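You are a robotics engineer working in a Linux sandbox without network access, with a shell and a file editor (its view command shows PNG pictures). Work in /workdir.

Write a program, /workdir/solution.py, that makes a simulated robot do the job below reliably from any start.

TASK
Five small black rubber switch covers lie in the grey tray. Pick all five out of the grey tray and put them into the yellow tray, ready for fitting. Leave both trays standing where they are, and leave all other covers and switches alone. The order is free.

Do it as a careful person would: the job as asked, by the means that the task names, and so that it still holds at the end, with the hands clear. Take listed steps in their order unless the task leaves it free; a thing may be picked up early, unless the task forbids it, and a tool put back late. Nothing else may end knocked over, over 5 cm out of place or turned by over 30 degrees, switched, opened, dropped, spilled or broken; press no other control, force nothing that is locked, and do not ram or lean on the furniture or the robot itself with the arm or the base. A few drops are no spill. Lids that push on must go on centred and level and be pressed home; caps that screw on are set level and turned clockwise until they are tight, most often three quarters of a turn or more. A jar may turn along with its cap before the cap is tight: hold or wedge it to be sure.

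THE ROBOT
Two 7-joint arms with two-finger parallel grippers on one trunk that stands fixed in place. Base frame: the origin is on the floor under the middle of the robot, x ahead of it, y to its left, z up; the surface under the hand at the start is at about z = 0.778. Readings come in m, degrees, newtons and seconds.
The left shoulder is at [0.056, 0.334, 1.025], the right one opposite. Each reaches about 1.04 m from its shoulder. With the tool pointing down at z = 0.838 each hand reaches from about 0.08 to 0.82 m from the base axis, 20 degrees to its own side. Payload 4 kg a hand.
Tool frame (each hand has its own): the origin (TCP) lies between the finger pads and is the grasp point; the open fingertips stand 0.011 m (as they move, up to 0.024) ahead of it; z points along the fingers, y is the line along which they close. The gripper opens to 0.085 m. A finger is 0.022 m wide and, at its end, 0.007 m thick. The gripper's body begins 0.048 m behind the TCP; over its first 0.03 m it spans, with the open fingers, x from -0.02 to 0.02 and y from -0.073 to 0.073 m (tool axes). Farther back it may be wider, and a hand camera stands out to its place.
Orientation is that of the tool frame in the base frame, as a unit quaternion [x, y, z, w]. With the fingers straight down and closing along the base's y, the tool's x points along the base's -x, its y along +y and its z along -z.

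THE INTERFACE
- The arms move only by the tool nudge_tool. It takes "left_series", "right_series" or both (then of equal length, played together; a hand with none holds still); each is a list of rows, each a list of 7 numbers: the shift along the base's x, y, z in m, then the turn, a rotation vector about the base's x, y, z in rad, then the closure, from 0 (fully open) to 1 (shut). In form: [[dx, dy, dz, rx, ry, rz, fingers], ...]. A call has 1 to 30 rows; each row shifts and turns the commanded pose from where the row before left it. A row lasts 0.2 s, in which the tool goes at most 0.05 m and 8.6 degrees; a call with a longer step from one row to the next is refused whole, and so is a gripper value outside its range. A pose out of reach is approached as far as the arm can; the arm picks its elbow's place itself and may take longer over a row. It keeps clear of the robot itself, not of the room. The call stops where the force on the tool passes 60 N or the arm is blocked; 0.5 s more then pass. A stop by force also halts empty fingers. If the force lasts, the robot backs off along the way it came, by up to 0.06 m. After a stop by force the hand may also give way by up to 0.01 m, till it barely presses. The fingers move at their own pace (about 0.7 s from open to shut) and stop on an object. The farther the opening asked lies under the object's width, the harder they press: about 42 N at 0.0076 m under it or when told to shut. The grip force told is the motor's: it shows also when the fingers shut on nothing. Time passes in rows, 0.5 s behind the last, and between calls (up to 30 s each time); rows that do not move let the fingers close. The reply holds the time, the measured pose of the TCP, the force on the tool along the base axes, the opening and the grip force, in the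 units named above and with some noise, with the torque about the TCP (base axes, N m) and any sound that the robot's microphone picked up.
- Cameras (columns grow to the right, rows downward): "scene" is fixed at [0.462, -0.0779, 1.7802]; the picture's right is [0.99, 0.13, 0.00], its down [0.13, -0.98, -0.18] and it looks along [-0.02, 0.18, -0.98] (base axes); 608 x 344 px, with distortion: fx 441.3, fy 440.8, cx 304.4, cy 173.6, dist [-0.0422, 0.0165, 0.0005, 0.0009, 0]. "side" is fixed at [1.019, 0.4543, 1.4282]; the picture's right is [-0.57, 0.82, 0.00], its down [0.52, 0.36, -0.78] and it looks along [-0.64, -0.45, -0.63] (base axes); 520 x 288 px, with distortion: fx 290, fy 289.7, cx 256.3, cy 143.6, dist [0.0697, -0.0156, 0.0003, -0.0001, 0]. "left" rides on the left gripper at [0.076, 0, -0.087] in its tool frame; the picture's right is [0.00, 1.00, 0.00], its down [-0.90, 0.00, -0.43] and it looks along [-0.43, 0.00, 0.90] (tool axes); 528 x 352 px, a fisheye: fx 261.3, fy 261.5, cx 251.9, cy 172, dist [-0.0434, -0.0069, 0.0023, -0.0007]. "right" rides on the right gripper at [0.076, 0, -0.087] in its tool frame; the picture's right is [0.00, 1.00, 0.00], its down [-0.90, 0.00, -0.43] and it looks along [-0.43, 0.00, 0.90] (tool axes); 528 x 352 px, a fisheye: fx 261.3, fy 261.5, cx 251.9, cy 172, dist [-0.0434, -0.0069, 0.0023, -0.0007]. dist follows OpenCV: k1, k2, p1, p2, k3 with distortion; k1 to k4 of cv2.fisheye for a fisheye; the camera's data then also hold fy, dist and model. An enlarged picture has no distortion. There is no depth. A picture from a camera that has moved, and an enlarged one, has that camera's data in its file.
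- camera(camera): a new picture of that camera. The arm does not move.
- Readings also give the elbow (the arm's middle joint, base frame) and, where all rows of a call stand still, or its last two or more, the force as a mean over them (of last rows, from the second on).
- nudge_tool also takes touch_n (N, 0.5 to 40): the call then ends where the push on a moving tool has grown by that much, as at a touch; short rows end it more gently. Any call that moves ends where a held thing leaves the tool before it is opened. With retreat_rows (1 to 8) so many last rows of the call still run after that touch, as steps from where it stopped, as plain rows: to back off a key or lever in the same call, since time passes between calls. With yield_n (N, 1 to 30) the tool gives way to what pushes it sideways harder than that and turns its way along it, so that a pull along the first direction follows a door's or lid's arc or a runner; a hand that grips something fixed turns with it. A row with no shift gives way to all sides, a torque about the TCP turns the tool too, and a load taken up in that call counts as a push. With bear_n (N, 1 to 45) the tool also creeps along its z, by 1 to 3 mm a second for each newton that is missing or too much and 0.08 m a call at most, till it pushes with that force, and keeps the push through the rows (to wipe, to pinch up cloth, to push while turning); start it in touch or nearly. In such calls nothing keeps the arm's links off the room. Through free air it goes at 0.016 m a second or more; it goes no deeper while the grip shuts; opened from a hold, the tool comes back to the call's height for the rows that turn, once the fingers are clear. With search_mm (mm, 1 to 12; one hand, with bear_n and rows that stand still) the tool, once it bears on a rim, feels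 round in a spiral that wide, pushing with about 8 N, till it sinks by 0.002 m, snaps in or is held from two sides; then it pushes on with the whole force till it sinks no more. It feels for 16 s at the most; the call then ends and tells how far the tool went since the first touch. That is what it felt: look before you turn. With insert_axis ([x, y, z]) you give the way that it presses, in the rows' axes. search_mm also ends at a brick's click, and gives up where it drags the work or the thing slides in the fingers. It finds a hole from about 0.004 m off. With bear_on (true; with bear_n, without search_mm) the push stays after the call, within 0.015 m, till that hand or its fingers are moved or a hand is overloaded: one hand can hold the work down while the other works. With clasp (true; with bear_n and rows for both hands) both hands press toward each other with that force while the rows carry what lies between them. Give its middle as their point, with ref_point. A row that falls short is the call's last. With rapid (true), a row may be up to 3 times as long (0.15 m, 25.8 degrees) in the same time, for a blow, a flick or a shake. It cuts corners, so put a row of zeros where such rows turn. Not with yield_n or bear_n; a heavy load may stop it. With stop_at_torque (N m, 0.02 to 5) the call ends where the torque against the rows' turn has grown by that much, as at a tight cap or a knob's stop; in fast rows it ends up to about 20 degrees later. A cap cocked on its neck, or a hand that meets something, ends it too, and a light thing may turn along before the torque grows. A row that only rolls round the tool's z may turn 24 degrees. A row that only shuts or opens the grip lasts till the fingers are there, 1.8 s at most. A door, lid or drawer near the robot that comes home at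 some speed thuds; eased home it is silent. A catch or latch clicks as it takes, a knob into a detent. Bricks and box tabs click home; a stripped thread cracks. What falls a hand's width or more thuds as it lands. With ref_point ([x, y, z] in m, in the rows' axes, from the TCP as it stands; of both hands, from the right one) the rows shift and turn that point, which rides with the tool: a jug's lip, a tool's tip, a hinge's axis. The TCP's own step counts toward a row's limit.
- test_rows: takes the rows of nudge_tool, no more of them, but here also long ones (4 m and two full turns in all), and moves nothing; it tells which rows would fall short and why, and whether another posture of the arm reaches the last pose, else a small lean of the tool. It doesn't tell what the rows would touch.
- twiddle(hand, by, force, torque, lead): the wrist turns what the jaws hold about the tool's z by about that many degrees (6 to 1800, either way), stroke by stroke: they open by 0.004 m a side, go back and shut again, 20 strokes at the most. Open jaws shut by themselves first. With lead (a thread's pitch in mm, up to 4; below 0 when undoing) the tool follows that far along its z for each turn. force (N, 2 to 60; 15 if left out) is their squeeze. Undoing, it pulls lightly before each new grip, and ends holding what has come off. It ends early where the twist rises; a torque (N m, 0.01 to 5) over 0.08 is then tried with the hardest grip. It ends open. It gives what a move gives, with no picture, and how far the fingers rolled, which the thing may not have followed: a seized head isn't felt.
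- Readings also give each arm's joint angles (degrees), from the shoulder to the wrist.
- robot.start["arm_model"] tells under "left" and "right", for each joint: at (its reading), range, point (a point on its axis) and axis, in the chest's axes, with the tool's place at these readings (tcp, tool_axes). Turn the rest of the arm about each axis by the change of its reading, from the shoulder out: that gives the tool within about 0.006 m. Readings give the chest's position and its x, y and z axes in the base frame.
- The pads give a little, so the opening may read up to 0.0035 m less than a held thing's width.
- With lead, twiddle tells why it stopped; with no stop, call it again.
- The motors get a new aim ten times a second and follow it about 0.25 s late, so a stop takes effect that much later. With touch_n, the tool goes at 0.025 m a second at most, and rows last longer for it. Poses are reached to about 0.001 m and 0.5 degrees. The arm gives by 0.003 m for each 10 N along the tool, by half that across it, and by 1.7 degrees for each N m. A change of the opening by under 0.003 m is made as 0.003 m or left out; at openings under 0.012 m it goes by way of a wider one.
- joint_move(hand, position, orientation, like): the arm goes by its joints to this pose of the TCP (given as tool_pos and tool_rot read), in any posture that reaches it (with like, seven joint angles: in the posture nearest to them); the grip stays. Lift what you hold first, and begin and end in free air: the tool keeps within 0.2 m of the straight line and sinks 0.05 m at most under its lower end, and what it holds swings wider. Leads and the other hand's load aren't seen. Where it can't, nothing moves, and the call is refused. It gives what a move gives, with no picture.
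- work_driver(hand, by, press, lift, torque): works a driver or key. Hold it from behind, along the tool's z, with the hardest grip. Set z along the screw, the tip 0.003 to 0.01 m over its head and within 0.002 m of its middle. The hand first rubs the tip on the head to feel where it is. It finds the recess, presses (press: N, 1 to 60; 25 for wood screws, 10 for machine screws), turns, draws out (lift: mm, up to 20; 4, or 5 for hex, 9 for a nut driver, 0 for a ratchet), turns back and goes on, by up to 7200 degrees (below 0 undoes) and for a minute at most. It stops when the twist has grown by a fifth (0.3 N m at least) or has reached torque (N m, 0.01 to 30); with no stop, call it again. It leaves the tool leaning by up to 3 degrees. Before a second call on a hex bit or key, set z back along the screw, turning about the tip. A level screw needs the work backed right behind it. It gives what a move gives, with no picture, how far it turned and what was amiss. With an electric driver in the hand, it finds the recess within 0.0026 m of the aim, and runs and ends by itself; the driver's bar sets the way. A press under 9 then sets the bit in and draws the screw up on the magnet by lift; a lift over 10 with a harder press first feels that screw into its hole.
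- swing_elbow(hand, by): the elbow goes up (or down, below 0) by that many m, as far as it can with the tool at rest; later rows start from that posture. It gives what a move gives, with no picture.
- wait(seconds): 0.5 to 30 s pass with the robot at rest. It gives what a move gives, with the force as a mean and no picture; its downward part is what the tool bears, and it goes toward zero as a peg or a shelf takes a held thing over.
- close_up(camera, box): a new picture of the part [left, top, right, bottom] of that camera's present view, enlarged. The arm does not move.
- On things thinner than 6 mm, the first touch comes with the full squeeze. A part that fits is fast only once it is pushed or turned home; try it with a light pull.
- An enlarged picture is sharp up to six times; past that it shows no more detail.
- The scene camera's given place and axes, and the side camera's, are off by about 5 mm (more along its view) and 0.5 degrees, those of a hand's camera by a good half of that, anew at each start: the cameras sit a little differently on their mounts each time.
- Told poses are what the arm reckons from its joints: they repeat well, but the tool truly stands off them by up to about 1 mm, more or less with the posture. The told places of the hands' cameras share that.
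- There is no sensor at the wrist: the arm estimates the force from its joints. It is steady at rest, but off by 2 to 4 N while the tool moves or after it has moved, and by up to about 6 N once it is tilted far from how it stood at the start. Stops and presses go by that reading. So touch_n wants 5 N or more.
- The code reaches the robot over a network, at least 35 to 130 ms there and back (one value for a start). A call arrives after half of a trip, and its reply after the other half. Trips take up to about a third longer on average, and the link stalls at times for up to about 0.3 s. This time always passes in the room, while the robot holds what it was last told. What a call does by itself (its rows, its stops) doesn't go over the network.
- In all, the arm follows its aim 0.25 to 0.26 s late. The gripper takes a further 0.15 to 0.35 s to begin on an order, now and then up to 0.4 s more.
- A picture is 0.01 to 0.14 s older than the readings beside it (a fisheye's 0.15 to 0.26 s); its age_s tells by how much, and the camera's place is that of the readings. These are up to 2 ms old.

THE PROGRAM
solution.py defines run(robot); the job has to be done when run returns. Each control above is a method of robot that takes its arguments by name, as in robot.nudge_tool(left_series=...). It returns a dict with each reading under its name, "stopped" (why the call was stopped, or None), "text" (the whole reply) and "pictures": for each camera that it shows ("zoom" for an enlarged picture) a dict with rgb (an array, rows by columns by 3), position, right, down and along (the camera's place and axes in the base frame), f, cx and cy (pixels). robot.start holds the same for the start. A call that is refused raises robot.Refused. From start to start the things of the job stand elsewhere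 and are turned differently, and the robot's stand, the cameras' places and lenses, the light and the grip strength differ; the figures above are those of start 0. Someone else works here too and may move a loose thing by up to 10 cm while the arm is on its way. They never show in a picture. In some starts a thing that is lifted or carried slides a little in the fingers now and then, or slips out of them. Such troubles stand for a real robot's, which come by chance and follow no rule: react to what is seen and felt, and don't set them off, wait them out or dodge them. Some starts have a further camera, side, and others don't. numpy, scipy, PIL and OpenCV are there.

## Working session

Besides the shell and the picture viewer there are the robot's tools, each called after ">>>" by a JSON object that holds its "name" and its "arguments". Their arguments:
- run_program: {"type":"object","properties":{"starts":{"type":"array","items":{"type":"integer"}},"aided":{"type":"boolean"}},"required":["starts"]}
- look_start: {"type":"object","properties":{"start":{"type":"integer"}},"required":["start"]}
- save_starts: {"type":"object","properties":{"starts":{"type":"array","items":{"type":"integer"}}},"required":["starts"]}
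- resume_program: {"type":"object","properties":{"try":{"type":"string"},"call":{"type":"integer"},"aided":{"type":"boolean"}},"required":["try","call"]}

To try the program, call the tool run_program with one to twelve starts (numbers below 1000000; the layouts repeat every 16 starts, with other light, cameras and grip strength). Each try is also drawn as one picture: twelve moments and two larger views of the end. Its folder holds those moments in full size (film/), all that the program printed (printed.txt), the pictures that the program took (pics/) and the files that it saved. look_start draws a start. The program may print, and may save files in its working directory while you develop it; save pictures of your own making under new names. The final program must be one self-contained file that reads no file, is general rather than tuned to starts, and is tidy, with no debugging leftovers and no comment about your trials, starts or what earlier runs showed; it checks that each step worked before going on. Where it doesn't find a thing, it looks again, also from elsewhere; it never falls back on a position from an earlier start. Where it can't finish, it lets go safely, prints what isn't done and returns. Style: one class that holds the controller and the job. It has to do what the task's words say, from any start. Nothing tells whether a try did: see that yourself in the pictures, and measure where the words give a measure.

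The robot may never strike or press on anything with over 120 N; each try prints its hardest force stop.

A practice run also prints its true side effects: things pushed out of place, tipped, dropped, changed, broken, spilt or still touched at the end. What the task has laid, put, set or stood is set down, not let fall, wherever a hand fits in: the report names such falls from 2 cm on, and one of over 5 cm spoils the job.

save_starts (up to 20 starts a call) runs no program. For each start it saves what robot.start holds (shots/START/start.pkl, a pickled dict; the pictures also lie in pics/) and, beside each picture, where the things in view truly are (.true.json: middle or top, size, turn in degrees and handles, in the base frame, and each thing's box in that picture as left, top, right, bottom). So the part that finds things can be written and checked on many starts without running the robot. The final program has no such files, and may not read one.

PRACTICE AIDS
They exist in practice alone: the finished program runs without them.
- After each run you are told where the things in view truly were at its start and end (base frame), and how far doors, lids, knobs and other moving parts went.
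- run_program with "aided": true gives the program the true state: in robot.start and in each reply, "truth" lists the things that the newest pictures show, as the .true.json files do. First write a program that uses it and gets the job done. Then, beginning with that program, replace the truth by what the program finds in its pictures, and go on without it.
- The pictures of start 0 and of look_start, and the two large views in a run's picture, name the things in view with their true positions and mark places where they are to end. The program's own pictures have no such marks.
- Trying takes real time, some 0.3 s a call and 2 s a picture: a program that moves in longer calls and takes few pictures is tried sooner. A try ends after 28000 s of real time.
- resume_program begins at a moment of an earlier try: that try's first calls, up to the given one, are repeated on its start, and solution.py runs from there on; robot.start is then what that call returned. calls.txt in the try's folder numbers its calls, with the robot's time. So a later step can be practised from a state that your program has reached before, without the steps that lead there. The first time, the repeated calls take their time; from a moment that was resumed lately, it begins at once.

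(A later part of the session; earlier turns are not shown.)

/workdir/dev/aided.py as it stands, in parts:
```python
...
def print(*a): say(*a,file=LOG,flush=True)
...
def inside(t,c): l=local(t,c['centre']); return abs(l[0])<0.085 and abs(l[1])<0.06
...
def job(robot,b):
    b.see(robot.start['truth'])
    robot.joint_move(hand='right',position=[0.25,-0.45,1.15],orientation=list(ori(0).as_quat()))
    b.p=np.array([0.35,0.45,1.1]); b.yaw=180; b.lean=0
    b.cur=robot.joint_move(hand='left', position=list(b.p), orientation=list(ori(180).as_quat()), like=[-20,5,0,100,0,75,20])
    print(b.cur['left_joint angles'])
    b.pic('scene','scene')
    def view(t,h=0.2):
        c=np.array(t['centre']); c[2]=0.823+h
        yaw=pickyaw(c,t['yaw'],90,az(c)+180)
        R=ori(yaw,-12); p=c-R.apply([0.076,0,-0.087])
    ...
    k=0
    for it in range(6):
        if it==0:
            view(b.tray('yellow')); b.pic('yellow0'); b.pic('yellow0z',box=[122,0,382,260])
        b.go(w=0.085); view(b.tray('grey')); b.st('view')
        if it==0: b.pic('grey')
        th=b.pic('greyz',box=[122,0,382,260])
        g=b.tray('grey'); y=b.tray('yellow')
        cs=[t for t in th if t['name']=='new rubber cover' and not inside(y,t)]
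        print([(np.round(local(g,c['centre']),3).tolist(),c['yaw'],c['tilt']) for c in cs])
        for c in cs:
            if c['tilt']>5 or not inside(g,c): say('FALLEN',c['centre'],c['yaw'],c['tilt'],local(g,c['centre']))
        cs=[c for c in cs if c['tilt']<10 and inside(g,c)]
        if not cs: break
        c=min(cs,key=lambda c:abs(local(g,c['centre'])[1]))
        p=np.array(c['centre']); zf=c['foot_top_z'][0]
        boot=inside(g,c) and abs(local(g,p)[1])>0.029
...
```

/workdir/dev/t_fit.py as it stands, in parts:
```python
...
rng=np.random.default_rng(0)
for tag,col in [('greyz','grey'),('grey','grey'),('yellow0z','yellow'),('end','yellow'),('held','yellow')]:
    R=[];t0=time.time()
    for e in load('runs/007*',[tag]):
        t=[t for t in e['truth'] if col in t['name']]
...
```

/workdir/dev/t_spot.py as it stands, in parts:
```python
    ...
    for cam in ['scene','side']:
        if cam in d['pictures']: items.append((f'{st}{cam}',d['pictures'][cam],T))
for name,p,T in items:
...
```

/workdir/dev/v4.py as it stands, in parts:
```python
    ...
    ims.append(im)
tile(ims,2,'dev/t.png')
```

```bash
cd /workdir; cp dev/vision.py dev/vision_old.py; cat > dev/vision.py <<'E'
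"""Moves the five rubber covers from the grey tray into the yellow tray.

The trays are spotted with the fixed cameras and measured, like the covers, with a hand camera.
A cover is carried by its plate, with the fingertips just off the floor; one that lies too near a
wall for that is first drawn into the open by its boot. Lengths are in metres, angles in degrees.
"""
import itertools
from types import SimpleNamespace

import cv2
import numpy as np
from scipy.spatial.transform import Rotation

COVER_COUNT = 5
BENCH_Z = 0.778
TRAY_FLOOR_Z = 0.782
RIM_Z = 0.823
TRAY_HALF = np.array([0.085, 0.060])
TRAY_WALL = 0.003
TRAY_CORNER = 0.012

# A cover's own x runs from the boot to the round end with the screw hole.
COVER_HALF = np.array([0.025, 0.011])
COVER_CORNERS = (0.011, 0.004)
PLATE_HEIGHT = 0.007
BOOT_AT = np.array([-0.014, 0.0])
BOOT_HEIGHT = 0.020
KNOB_WIDTH = 0.010

FULL_OPENING = 0.085
CAMERA_AT = np.array([0.0763, 0.0, -0.0867])
CAMERA_AXES = np.array([[0.0, 1.0, 0.0], [-0.9026, 0.0, -0.4304], [-0.4304, 0.0, 0.9026]])
# Distance behind the fingertip, the finger's thickness there and half its width.
FINGER_PROFILE = np.array([[0.000, 0.0075, 0.011], [0.006, 0.0075, 0.011], [0.008, 0.014, 0.011],
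                           [0.036, 0.014, 0.011], [0.040, 0.018, 0.0145], [0.046, 0.030, 0.0145],
                           [0.055, 0.040, 0.020], [0.080, 0.065, 0.020]])


# Geometry

def unit(yaw):
    angle = np.radians(yaw)
    return np.stack([np.cos(angle), np.sin(angle)], -1)


def turned(xy, yaw):
    c, s = np.cos(np.radians(yaw)), np.sin(np.radians(yaw))
    return np.stack([c * xy[..., 0] - s * xy[..., 1], s * xy[..., 0] + c * xy[..., 1]], -1)


def in_frame(thing, xy):
    return turned(xy - thing.xy, -thing.yaw)


def from_frame(thing, xy):
    return thing.xy + turned(xy, thing.yaw)


def placed(poses, points):
    """Points of a thing's own frame at each of the poses (x, y, yaw): an array (poses, points, 2)."""
    return poses[:, None, :2] + turned(points[None], poses[:, None, 2])


def at_height(xy, z):
    return np.concatenate([xy, np.broadcast_to(z, xy.shape[:-1])[..., None]], -1)


def distance(a, b):
    return np.linalg.norm(a - b, axis=-1)


def grid(*axes):
    return np.array(list(itertools.product(*axes)), float)


def span(limit, step):
    return np.arange(-round(limit / step), round(limit / step) + 1) * step


def ramp(value, low, high):
    return np.clip((value - low) / (high - low), 0, 1)


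def box_distance(xy, half):
    """Signed distance from a rectangle, below zero inside."""
    excess = np.abs(xy) - half
    return np.linalg.norm(np.maximum(excess, 0), axis=-1) + np.minimum(excess.max(-1), 0)


def outline(half, radius, spacing):
    """Points and outward normals round a rectangle; radius: of the corners at +x and at -x."""
    points, normals = [], []
    radii = np.broadcast_to(radius, 2)[[0, 1, 1, 0]]
    centres = np.array([[1, 1], [-1, 1], [-1, -1], [1, -1]]) * (half - radii[:, None])
    for k in range(4):
        count = max(1, round(radii[k] * np.pi / 2 / spacing))
        arc = unit(90 * (k + (np.arange(count) + 0.5) / count))
        side, following = unit(90.0 * (k + 1)), (k + 1) % 4
        a, b = centres[k] + radii[k] * side, centres[following] + radii[following] * side
        count = round(distance(a, b) / spacing)
        share = (np.arange(count)[:, None] + 0.5) / max(count, 1)
        points += [centres[k] + radii[k] * arc, a + share * (b - a)]
        normals += [arc, np.tile(side, (count, 1))]
    return np.vstack(points), np.vstack(normals)


def orientation(yaw, lean):
    """Fingers down and closing across yaw; lean swings their tips toward yaw."""
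    return Rotation.from_euler("ZY", [yaw, 180 - lean], degrees=True)


def tip_ahead(opening):
    """How far the fingertips stand ahead of the TCP: they swing forward as they shut."""
    return np.sqrt(0.0575 ** 2 - (opening / 2 - 0.0056) ** 2) - 0.0332


def finger_points(opening, length=0.05):
    """Points on the two fingers in the tool frame: an array (2, points, 3)."""
    rim = [(x, y) for x in span(1, 0.5) for y in (0, 0.5, 1) if abs(x) == 1 or y != 0.5]
    behind = np.repeat(np.arange(0, length, 0.002), len(rim))
    x, y = np.resize(rim, (len(behind), 2)).T
    thickness, half_width = (np.interp(behind, FINGER_PROFILE[:, 0], column) for column in FINGER_PROFILE.T[1:])
    finger = np.stack([x * half_width, opening / 2 + y * thickness, tip_ahead(opening) - behind], -1)
    return np.stack([finger, finger * [1, -1, 1]])


def tray_at(xy, trays):
    return next((tray for tray in trays if box_distance(in_frame(tray, xy), TRAY_HALF) < 0), None)


# Pictures

def read_picture(reply, camera):
    """A picture with its camera's data, balanced so that the pale bench is white."""
    shot = reply["pictures"][camera]
    rgb = cv2.GaussianBlur(shot["rgb"].astype(np.float32), (0, 0), 0.7)
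    paleness = rgb.min(2)
    rgb /= np.maximum(np.median(rgb[paleness >= np.percentile(paleness, 88)], 0), 1.0)
    return SimpleNamespace(
        rgb=rgb, position=np.array(shot["position"], float),
        axes=np.array([shot["right"], shot["down"], shot["along"]], float),
        focal=np.array([shot["f"], shot.get("fy", shot["f"])]), centre=np.array([shot["cx"], shot["cy"]]),
        model=shot.get("model"), dist=shot.get("dist"))


def project(pic, points):
    local = (points - pic.position) @ pic.axes.T
    xy = local[..., :2] / np.maximum(local[..., 2:], 1e-3)
    r2 = (xy ** 2).sum(-1, keepdims=True)
    if pic.model == "fisheye":
        r = np.sqrt(r2) + 1e-9
        theta = np.arctan(r)
        xy = xy * theta * np.polyval([*pic.dist[::-1], 1], theta ** 2) / r
    elif pic.dist is not None:
        xy = xy * np.polyval([pic.dist[4], pic.dist[1], pic.dist[0], 1], np.minimum(r2, 2))
    return np.clip(xy * pic.focal + pic.centre, -1e4, 1e4).astype(np.float32)


def sample(pic, image, points):
    """The image at an array (n, m, 3) of points; NaN where it doesn't show them."""
    return cv2.remap(image, project(pic, points), None, cv2.INTER_LINEAR,
                     borderMode=cv2.BORDER_CONSTANT, borderValue=(np.nan,) * 4)


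def blank_out(pic, points):
    mask = np.zeros(pic.rgb.shape[:2], np.uint8)
    cv2.fillConvexPoly(mask, cv2.convexHull(project(pic, points).astype(np.int32)), 1)
    pic.rgb[cv2.dilate(mask, np.ones((15, 15), np.uint8)) > 0] = np.nan


def plan_cells(centre, radius, cell):
    return np.stack(np.meshgrid(span(radius, cell), span(radius, cell)), -1) + centre


def lightness(pic):
    """Log of the brightest channel: near 0 on the bench and below -1.5 on black rubber."""
    return np.log(pic.rgb.max(-1) + 0.05)


def colour_likeness(pic, colour):
    red, green, blue = np.moveaxis(pic.rgb, -1, 0)
    top = pic.rgb.max(-1) + 0.03
    if colour == "yellow":
        return ramp((green - blue) / top, 0.1, 0.45) * ramp((red - green) / top, -0.1, 0.05)
    if colour == "green":
        return ramp((green - np.maximum(red, blue)) / top, 0.05, 0.5)
    return ramp(np.ptp(pic.rgb, axis=-1) / top, 0.4, 0.2) * ramp(top, 0.85, 0.65)


def edge_contrast(pic, image, points, normals, reach):
    return sample(pic, image, points + reach * normals) - sample(pic, image, points - reach * normals)


def silhouette_contrast(pic, image, poses, shape, foot, top, reach):
    """Contrast across a standing shape's silhouette, which runs along its foot where it faces the camera."""
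    xy, outward = placed(poses, shape[0]), turned(shape[1][None], poses[:, None, 2])
    facing = ((pic.position[:2] - xy) * outward).sum(-1) > 0
    return edge_contrast(pic, image, at_height(xy, np.where(facing, foot, top)), at_height(outward, 0.0), reach)


def edge_score(contrast, scale):
    return np.nan_to_num(contrast / np.hypot(contrast, scale)).mean(-1)


def climb(score, start, step, levels):
    """Pattern search. score(candidates, size) is told how coarse the search still is."""
    moves = grid(*[(0, -s, s) for s in step])
    best = np.array(start, float)
    for size in 0.5 ** np.arange(levels):
        for _ in range(8):
            values = score(best + size * moves, size)
            winner = int(np.argmax(values))
            best = best + size * moves[winner]
            if winner == 0:
                break
    return best, values[winner]


def match_outline(plan, cell, shape, scale):
    """For each cell of a plan view: how well a dark shape centred there fits, and at which yaw."""
    points, normals = shape
    slopes = np.nan_to_num(np.gradient(plan))[::-1]
    slopes = (slopes / np.sqrt((slopes ** 2).sum(0) + scale ** 2)).astype(np.float32)
    size = int(distance(points, 0).max() / cell) + 2
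    yaws = np.arange(0.0, 180.0, 5.0)
    scores = np.zeros((len(yaws), *plan.shape), np.float32)
    for score, yaw in zip(scores, yaws):
        columns, rows = (np.round(turned(points, yaw) / cell).astype(int) + size).T
        for slope, weights in zip(slopes, turned(normals, yaw).T):
            kernel = np.zeros((2 * size + 1,) * 2, np.float32)
            np.add.at(kernel, (rows, columns), weights / len(points))
            score += cv2.filter2D(slope, -1, kernel, borderType=cv2.BORDER_CONSTANT)
    return scores.max(0), yaws[scores.argmax(0)]


def peaks(score, yaws, cells, least, apart):
    """Rough poses at the summits of a score map, the best first."""
    found = []
    while score.max() > least:
        at = np.unravel_index(score.argmax(), score.shape)
        found.append(SimpleNamespace(xy=cells[at], yaw=yaws[at]))
        score = np.where(distance(cells, cells[at]) < apart, 0, score)
    return found


def tool_in_picture(pic):
    axes = pic.axes.T @ CAMERA_AXES
    return pic.position - axes @ CAMERA_AT, axes


def camera_offset(pic):
    """How far the hand camera sits off its told place (tool axes), from the edges of the open fingers."""
    edges = [((0.011, 0.007, -0.005), (0.011, 0.007, -0.010), (0, 1, 0), 4),
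             ((0.0103, 0.001, -0.0018), (0.0103, 0.0065, -0.0018), (0.83, 0, 0.55), 12),
             ((0.006, 0, 0), (-0.006, 0, 0), (0, -1, 0), 10),
             ((-0.011, 0, -0.007), (-0.011, 0, -0.025), (0, -1, 0), 10)]
    points = np.vstack([np.linspace(a, b, n) for a, b, _, n in edges]) + [0, 0.0426, 0.011]
    normals = np.vstack([np.tile(normal, (n, 1)) for _, _, normal, n in edges])
    points, normals = (np.vstack([one, one * [1, -1, 1]]) for one in (points, normals))
    tcp, axes = tool_in_picture(pic)
    image = pic.rgb.max(-1)

    def contrast(offsets, reach):
        return edge_contrast(pic, image, tcp + (points - offsets[:, None]) @ axes.T, normals @ axes.T, reach)

    trials = grid(*[span(0.012, 0.0015)] * 3)
    start = trials[np.argmax(edge_score(contrast(trials, 0.0013), 0.2))]
    offset, _ = climb(lambda o, size: edge_score(contrast(o, max(0.001 * size, 0.0003)), 0.4), start, [0.001] * 3, 5)
    return offset, np.mean(contrast(offset[None], 0.0006) > 0.12)


# Finding trays

def tray_image(pic, colour):
    """An image in which the tray is darker than what lies round it."""
    return lightness(pic) if colour == "grey" else -colour_likeness(pic, colour)


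def spot_trays(pic, colour, centre, radius, least):
    """Rough poses of what has a tray's outline, that colour inside and bright bench round it."""
    cell = 0.004
    cells = plan_cells(centre, radius, cell)
    points = at_height(cells, RIM_Z)
    blur = cell * pic.focal[0] / abs(pic.position[2] - RIM_Z) / 2
    plan = sample(pic, cv2.GaussianBlur(tray_image(pic, colour), (0, 0), blur), points)
    score, yaws = match_outline(plan, cell, outline(TRAY_HALF - 0.001, TRAY_CORNER, cell), 0.06)
    like, bench = (np.nan_to_num(sample(pic, image, points), nan=0.5)
                   for image in (colour_likeness(pic, colour), ramp(pic.rgb.max(-1), 0.4, 0.7)))
    ring = np.abs(distance(plan_cells(0, 0.12, cell), 0) - 0.11) < 0.01
    score *= ramp(cv2.blur(like, (20, 20)), 0.1, 0.55) * ramp(cv2.filter2D(bench, -1, ring / ring.sum()), 0, 0.7)
    return peaks(score, yaws, cells, least, 0.1)


def fit_tray(pic, colour, guess):
    """The tray's pose from the edge of its rim. Of the grey rim only the inner edge stands out."""
    image = tray_image(pic, colour)
    inset, foot = (TRAY_WALL, RIM_Z) if colour == "grey" else (0.0, BENCH_Z)
    shape = outline(TRAY_HALF - inset, TRAY_CORNER - inset, 0.004)

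    def contrast(poses, reach):
        return silhouette_contrast(pic, image, poses, shape, foot, RIM_Z, reach)

    trials = [*guess.xy, guess.yaw] + grid(span(0.009, 0.0015), span(0.009, 0.0015), span(6, 1.5))
    start = trials[np.argmax(edge_score(contrast(trials, 0.0015), 0.15))]
    pose, score = climb(lambda p, size: edge_score(contrast(p, 0.001), 0.25), start, [0.001, 0.001, 0.7], 3)
    edge = contrast(pose[None], 0.002)
    seen = np.isfinite(edge).mean()
    return SimpleNamespace(colour=colour, xy=pose[:2], yaw=guess.yaw + (pose[2] - guess.yaw + 90) % 180 - 90,
                           score=score, seen=seen, sure=seen > 0.35 and np.mean(edge > 0.1) > 0.8 * seen)


def find_tray(pic, colour, last):
    """The tray in a hand camera's picture, at or near its last known pose; None if it isn't there."""
    guesses = [last] + spot_trays(pic, colour, last.xy, 0.25, 0.2)[:2]
    tray = max((fit_tray(pic, colour, guess) for guess in guesses), key=lambda fit: fit.score)
    tray.yaw = last.yaw + (tray.yaw - last.yaw + 90) % 180 - 90
    return tray if tray.sure else None


# Finding covers

def ring_lightness(pic, image, centre, radii, z):
    values = sample(pic, image, at_height(centre + np.multiply.outer(radii, unit(np.arange(0, 360, 15))), z))
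    return np.median(np.nan_to_num(values))


def fit_cover(pic, image, guess, floor):
    """A cover that stands on its plate, fitted to the edges near the guess."""
    shape = outline(COVER_HALF, COVER_CORNERS, 0.002)
    top = floor + np.where(shape[0][:, 0] > 0, PLATE_HEIGHT, PLATE_HEIGHT / 2)

    def score(poses, size):
        reach = max(0.0015 * size, 0.0007)
        return edge_score(silhouette_contrast(pic, image, poses, shape, floor + 0.001, top, reach), 0.3)

    pose, value = climb(score, [*guess.xy, guess.yaw], [0.001, 0.001, 3.0], 4)
    return SimpleNamespace(xy=pose[:2], yaw=pose[2], half=COVER_HALF, floor=floor, upright=True, score=value)


def floor_at(xy, trays):
    return TRAY_FLOOR_Z if tray_at(xy, trays) else BENCH_Z


def upright_covers(pic, cells, cell, trays):
    image = lightness(pic)
    plan = sample(pic, image, at_height(cells, TRAY_FLOOR_Z + 0.004))
    score, yaws = match_outline(plan, cell, outline(COVER_HALF, 0.007, 2 * cell), 0.06)
    fits = []
    for guess in peaks(score, yaws, cells, 0.45, 0.015):
        floor = floor_at(guess.xy, trays)
        boot, plate = (ring_lightness(pic, image, from_frame(guess, end * BOOT_AT), [0.0065, 0.008], floor + 0.008)
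                       for end in (1, -1))
        guess.yaw += 180 * (plate < boot)
        if min(boot, plate) < -1.35:
            cover = fit_cover(pic, image, guess, floor)
            cover.upright = abs(boot - plate) > 0.08
            fits.append(cover)
    covers = []
    for cover in sorted(fits, key=lambda fit: -fit.score):
        spine = from_frame(cover, np.outer(span(0.018, 0.006), [1, 0]))
        if cover.score > 0.56 and all(box_distance(in_frame(o, spine), o.half).min() > 0.002 for o in covers):
            covers.append(cover)
    return covers


def dark_patches(pic, cells, cell, trays, known):
    """Black things other than the known covers and the trays' walls, such as a cover that has tumbled."""
    z = TRAY_FLOOR_Z + 0.008
    plan = np.nan_to_num(sample(pic, lightness(pic), at_height(cells, z)))
    disc = [cv2.getStructuringElement(cv2.MORPH_ELLIPSE, (round(d / cell),) * 2) for d in (0.033, 0.005)]
    dark = (plan < cv2.morphologyEx(plan, cv2.MORPH_CLOSE, disc[0]) - 0.4) & (plan < -1.0)
    at_rim = pic.position[:2] + (cells - pic.position[:2]) * (pic.position[2] - RIM_Z) / (pic.position[2] - z)
    for tray in trays:
        low, high = (box_distance(in_frame(tray, xy), TRAY_HALF) for xy in (cells, at_rim))
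        dark &= (np.maximum(low, high) < -TRAY_WALL) | (np.minimum(low, high) > 0)
    for cover in known:
        dark &= box_distance(in_frame(cover, cells), cover.half) > 0.002
    dark = cv2.morphologyEx(dark.astype(np.uint8), cv2.MORPH_OPEN, disc[1])
    count, labels = cv2.connectedComponents(cv2.morphologyEx(dark, cv2.MORPH_CLOSE, disc[1]))
    patches = []
    for patch in (labels == label for label in range(1, count)):
        if (plan[patch] < -1.45).sum() * cell ** 2 > 1e-4:
            xy, size, yaw = cv2.minAreaRect(cells[patch].astype(np.float32))
            patches.append(SimpleNamespace(xy=np.array(xy), yaw=yaw + 90 * (size[1] > size[0]), upright=False,
                                           half=np.sort(size)[::-1] / 2, floor=floor_at(np.array(xy), trays)))
    return patches


def find_black_things(pic, centre, radius, trays):
    cell = 0.001
    cells = plan_cells(centre, radius, cell)
    covers = upright_covers(pic, cells, cell, trays)
    return covers + dark_patches(pic, cells, cell, trays, covers)
E
cat > dev/util.py <<'E'
import numpy as np, cv2, pickle, glob, json
from scipy.spatial.transform import Rotation as Rot
np.set_printoptions(precision=4, suppress=True, linewidth=170)
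def load(pattern, tags):
    out=[]
    for r in sorted(glob.glob(pattern)):
        for i,e in enumerate(pickle.load(open(r+'/log.pkl','rb'))):
            if e['tag'] in tags: e['run']=r.split('/')[-1]; e['i']=i; out.append(e)
    return out
def tile(ims,cols,path):
    H=max(i.shape[0] for i in ims); W=max(i.shape[1] for i in ims)
    ims=[np.pad(i if i.ndim==3 else np.dstack([i]*3),((0,H-i.shape[0]),(0,W-i.shape[1]),(0,0))) for i in ims]
    while len(ims)%cols: ims.append(ims[0]*0)
    cv2.imwrite(path,np.vstack([np.hstack(ims[i:i+cols]) for i in range(0,len(ims),cols)])[:,:,::-1])
def trays_of(run):
    T={}
    for e in pickle.load(open('runs/'+run+'/log.pkl','rb'))[:6]:
        for t in e['truth']:
            if 'tray' in t['name']: T.setdefault(t['name'],t)
    return list(T.values())
def rp(p):
    import vision as V
    return V.read_picture({'pictures':{'a':p}},'a')
_off={}
def calibrated(e,opening=None):
    import vision as V
    if e['run'] not in _off:
        g=[x for x in pickle.load(open('runs/'+e['run']+'/log.pkl','rb')) if x['tag']=='greyz'][0]
        o,q=V.camera_offset(rp(g['pic'])); _off[e['run']]=o if q>0.8 else np.zeros(3)
    pic=rp(e['pic']); tcp,ax=V.tool_in_picture(pic); pic.position=pic.position+ax@_off[e['run']]
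    for f in V.finger_points(e['cur']['left_gripper_width'],0.08): V.blank_out(pic,tcp+f@ax.T)
    return pic
def show(pic): return np.clip(np.nan_to_num(pic.rgb,nan=0.0)*230+np.isnan(pic.rgb)*[120,0,120],0,255).astype(np.uint8)
def draw(im,pic,c,z,col):
    import vision as V
    P=V.from_frame(c,np.array([[1,1],[-1,1],[-1,-1],[1,-1],[1.3,0]])*getattr(c,'half',V.TRAY_HALF))
    cv2.polylines(im,[V.project(pic,V.at_height(P,z)).round().astype(np.int32)],True,col,1)
E
cat > dev/t_cov.py <<'E'
import sys; sys.path.insert(0,'dev')
from util import *
from vision import *
import time
ims=[];t0=time.time();n=0;S=[]
for e in load('runs/007*',['greyz','end','yellow0z']):
    pic=calibrated(e); n+=1
    T=[t for t in e['truth'] if t['name']=='new rubber cover']
    tr={t['name']:t for t in trays_of(e['run'])}; tr.update({t['name']:t for t in e['truth'] if 'tray' in t['name']})
    trays=[SimpleNamespace(xy=np.array(t['centre'][:2]),yaw=t['yaw']) for t in tr.values()]
    c=pic.position[:2]; used=[]; bad=False
    F=find_black_things(pic,c,0.125,trays)
    for a in F:
        t=min(T,key=lambda t:distance(a.xy,t['centre'][:2])) if T else None
        if t and distance(a.xy,t['centre'][:2])<0.008:
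            used.append(id(t)); dy=(a.yaw-t['yaw']+180)%360-180
            if a.upright: S.append(a.score)
            if t['tilt']>5 or abs(dy)>4 or not a.upright: bad=True; print(e['run'],e['i'],'tilt',t['tilt'],a.upright,(a.xy-t['centre'][:2]),round(dy),a.half)
        elif tray_at(a.xy,trays) or a.upright: bad=True; print('FALSE',e['run'],e['i'],a.xy,a.half,a.upright)
    for t in T:
        if id(t) not in used and np.abs(np.subtract(t['centre'][:2],c)).max()<0.1: bad=True; print('MISS',e['run'],e['i'],t['centre'],t['tilt'])
    if bad:
        im=show(pic)
        for a in F: draw(im,pic,a,0.788,(0,255,0) if a.upright else (255,0,0))
        ims.append(im)
print(n,len(S),np.percentile(S,[0,2,50]),(time.time()-t0)/n)
tile(ims[:6],3,'dev/t.png')
E
python dev/t_cov.py | tail -30
```

```text
FALSE 007_start10 10 [0.7509 0.1288] [0.0566 0.0099] False
007_start12 19 tilt 0 False [-0.0003 -0.0004] 1 [0.025 0.011]
FALSE 007_start13 4 [0.7746 0.0997] [0.0191 0.0134] False
FALSE 007_start13 7 [0.751 0.129] [0.0566 0.0095] False
FALSE 007_start13 10 [0.7457 0.1227] [0.0569 0.0173] False
007_start15 19 tilt 1 False [ 0.001  -0.0015] -1 [0.025 0.011]
007_start3 22 tilt 0 False [0.0016 0.0003] -177 [0.025 0.011]
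007_start4 24 tilt 152 True [-0.002  -0.0031] 0 [0.025 0.011]
FALSE 007_start5 4 [0.742 0.12 ] [0.0569 0.0219] False
FALSE 007_start5 7 [0.7419 0.1199] [0.0566 0.0223] False
FALSE 007_start5 10 [0.7415 0.1197] [0.0566 0.023 ] False
FALSE 007_start5 13 [0.7418 0.1199] [0.0566 0.0223] False
FALSE 007_start5 16 [0.7456 0.1236] [0.0569 0.017 ] False
FALSE 007_start5 21 [0.7512 0.1292] [0.0566 0.0092] False
007_start5 22 tilt 0 False [ 0.0003 -0.002 ] 179 [0.025 0.011]
FALSE 007_start6 4 [0.7167 0.0944] [0.0566 0.0085] False
007_start6 19 tilt 0 False [ 0.0003 -0.0007] -1 [0.025 0.011]
FALSE 007_start8 7 [0.7855 0.1622] [0.0566 0.0117] False
73 193 [0.588  0.6449 0.8506] 0.30554852093735785
```

View /workdir/dev/t.png

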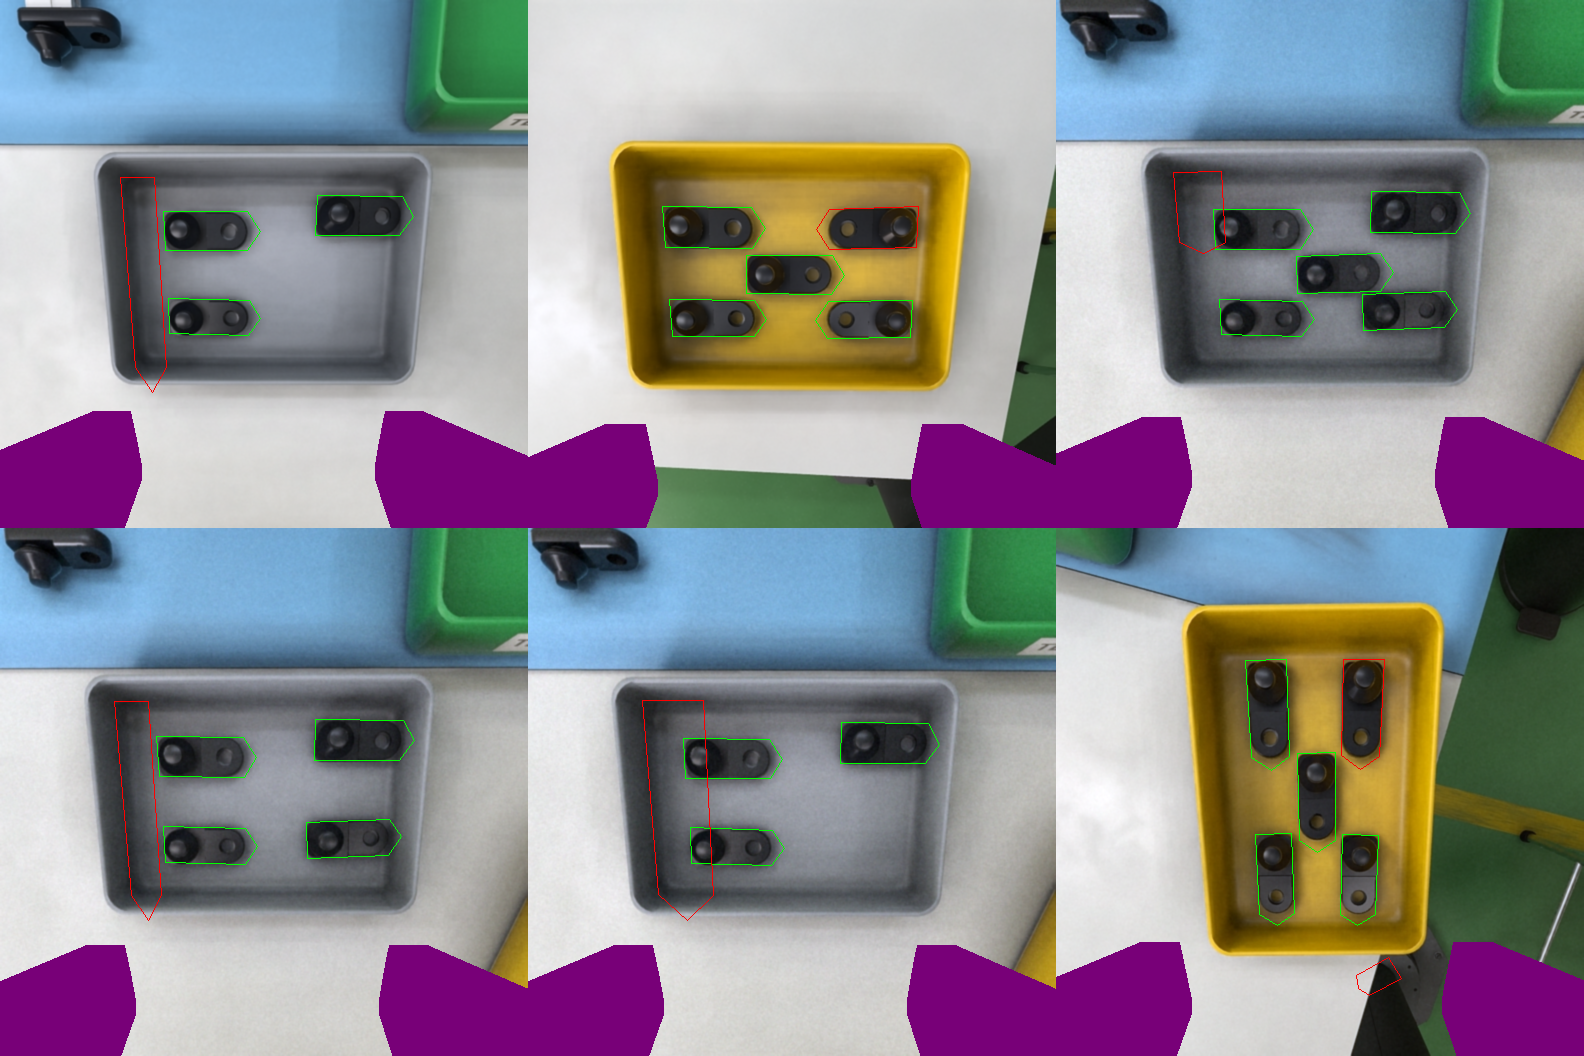

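```bash
cd /workdir; python - <<'E'
s=open('dev/vision.py').read()
a=s.index('def upright_covers'); 
s=s[:a]+'''def upright_covers(pic, cells, cell, trays):
    image = lightness(pic)
    plan = sample(pic, image, at_height(cells, TRAY_FLOOR_Z + 0.004))
    score, yaws = match_outline(plan, cell, outline(COVER_HALF, 0.007, 2 * cell), 0.06)
    fits = []
    for guess in peaks(score, yaws, cells, 0.45, 0.015):
        floor = floor_at(guess.xy, trays)
        ends = np.array([ring_lightness(pic, image, from_frame(guess, end * BOOT_AT), [0.0065, 0.008], floor + 0.008)
                         for end in (1, -1)])
        if ends.min() < -1.35:
            # The boot's end is the squarer and the darker one.
            ways = [fit_cover(pic, image, guess.xy, guess.yaw + turn, floor) for turn in (0, 180)]
            fits.append(ways[np.argmax([way.score for way in ways] - 0.3 * ends)])
    covers = []
    for cover in sorted(fits, key=lambda fit: -fit.score):
        spine = from_frame(cover, np.outer(span(0.018, 0.006), [1, 0]))
        if cover.score > 0.55 and all(box_distance(in_frame(o, spine), o.half).min() > 0.002 for o in covers):
            covers.append(cover)
    return covers


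def dark_patches(pic, cells, cell, trays, known):
    """Black things other than the known covers, such as a cover that has tumbled."""
    z = TRAY_FLOOR_Z + 0.008
    plan = np.nan_to_num(sample(pic, lightness(pic), at_height(cells, z)))
    # The shade along a wall is longer than any cover, so it stays in the background.
    line = np.ones((1, round(0.065 / cell)), np.uint8)
    background = np.minimum(*[cv2.morphologyEx(plan, cv2.MORPH_CLOSE, kernel) for kernel in (line, line.T)])
    dark = (plan < background - 0.25) & (plan < -1.0)
    at_rim = pic.position[:2] + (cells - pic.position[:2]) * (pic.position[2] - RIM_Z) / (pic.position[2] - z)
    for tray in trays:
        low, high = (box_distance(in_frame(tray, xy), TRAY_HALF) for xy in (cells, at_rim))
        dark &= (np.maximum(low, high) < -TRAY_WALL) | (np.minimum(low, high) > 0)
    for cover in known:
        dark &= box_distance(in_frame(cover, cells), cover.half) > 0.002
    disc = cv2.getStructuringElement(cv2.MORPH_ELLIPSE, (round(0.005 / cell),) * 2)
    dark = cv2.morphologyEx(cv2.morphologyEx(dark.astype(np.uint8), cv2.MORPH_OPEN, disc), cv2.MORPH_CLOSE, disc)
    count, labels = cv2.connectedComponents(dark)
    patches = []
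    for patch in (labels == label for label in range(1, count)):
        if (patch & (plan < -1.45) & (plan < background - 0.4)).sum() * cell ** 2 > 1e-4:
            xy, size, yaw = cv2.minAreaRect(cells[patch].astype(np.float32))
            patches.append(SimpleNamespace(xy=np.array(xy), yaw=yaw + 90 * (size[1] > size[0]), upright=False,
                                           half=np.sort(size)[::-1] / 2, floor=floor_at(np.array(xy), trays)))
    return patches


def find_black_things(pic, centre, radius, trays):
    cell = 0.001
    nearest = min(trays, key=lambda tray: box_distance(in_frame(tray, centre), TRAY_HALF))
    covers = upright_covers(pic, plan_cells(centre, radius, cell), cell, trays)
    along_walls = centre + turned(plan_cells(0, radius, cell), nearest.yaw)
    return covers + dark_patches(pic, along_walls, cell, trays, covers)
'''
s=s.replace("def fit_cover(pic, image, guess, floor):","def fit_cover(pic, image, xy, yaw, floor):").replace("pose, value = climb(score, [*guess.xy, guess.yaw]","pose, value = climb(score, [*xy, yaw]").replace("fitted to the edges near the guess","fitted to the edges near a rough pose")
open('dev/vision.py','w').write(s)
E
python dev/t_cov.py | tail -30
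```

```text
007_start4 24 tilt 152 True [-0.002  -0.0031] 0 [0.025 0.011]
73 198 [0.588  0.6455 0.8552] 0.33586411606775574
```

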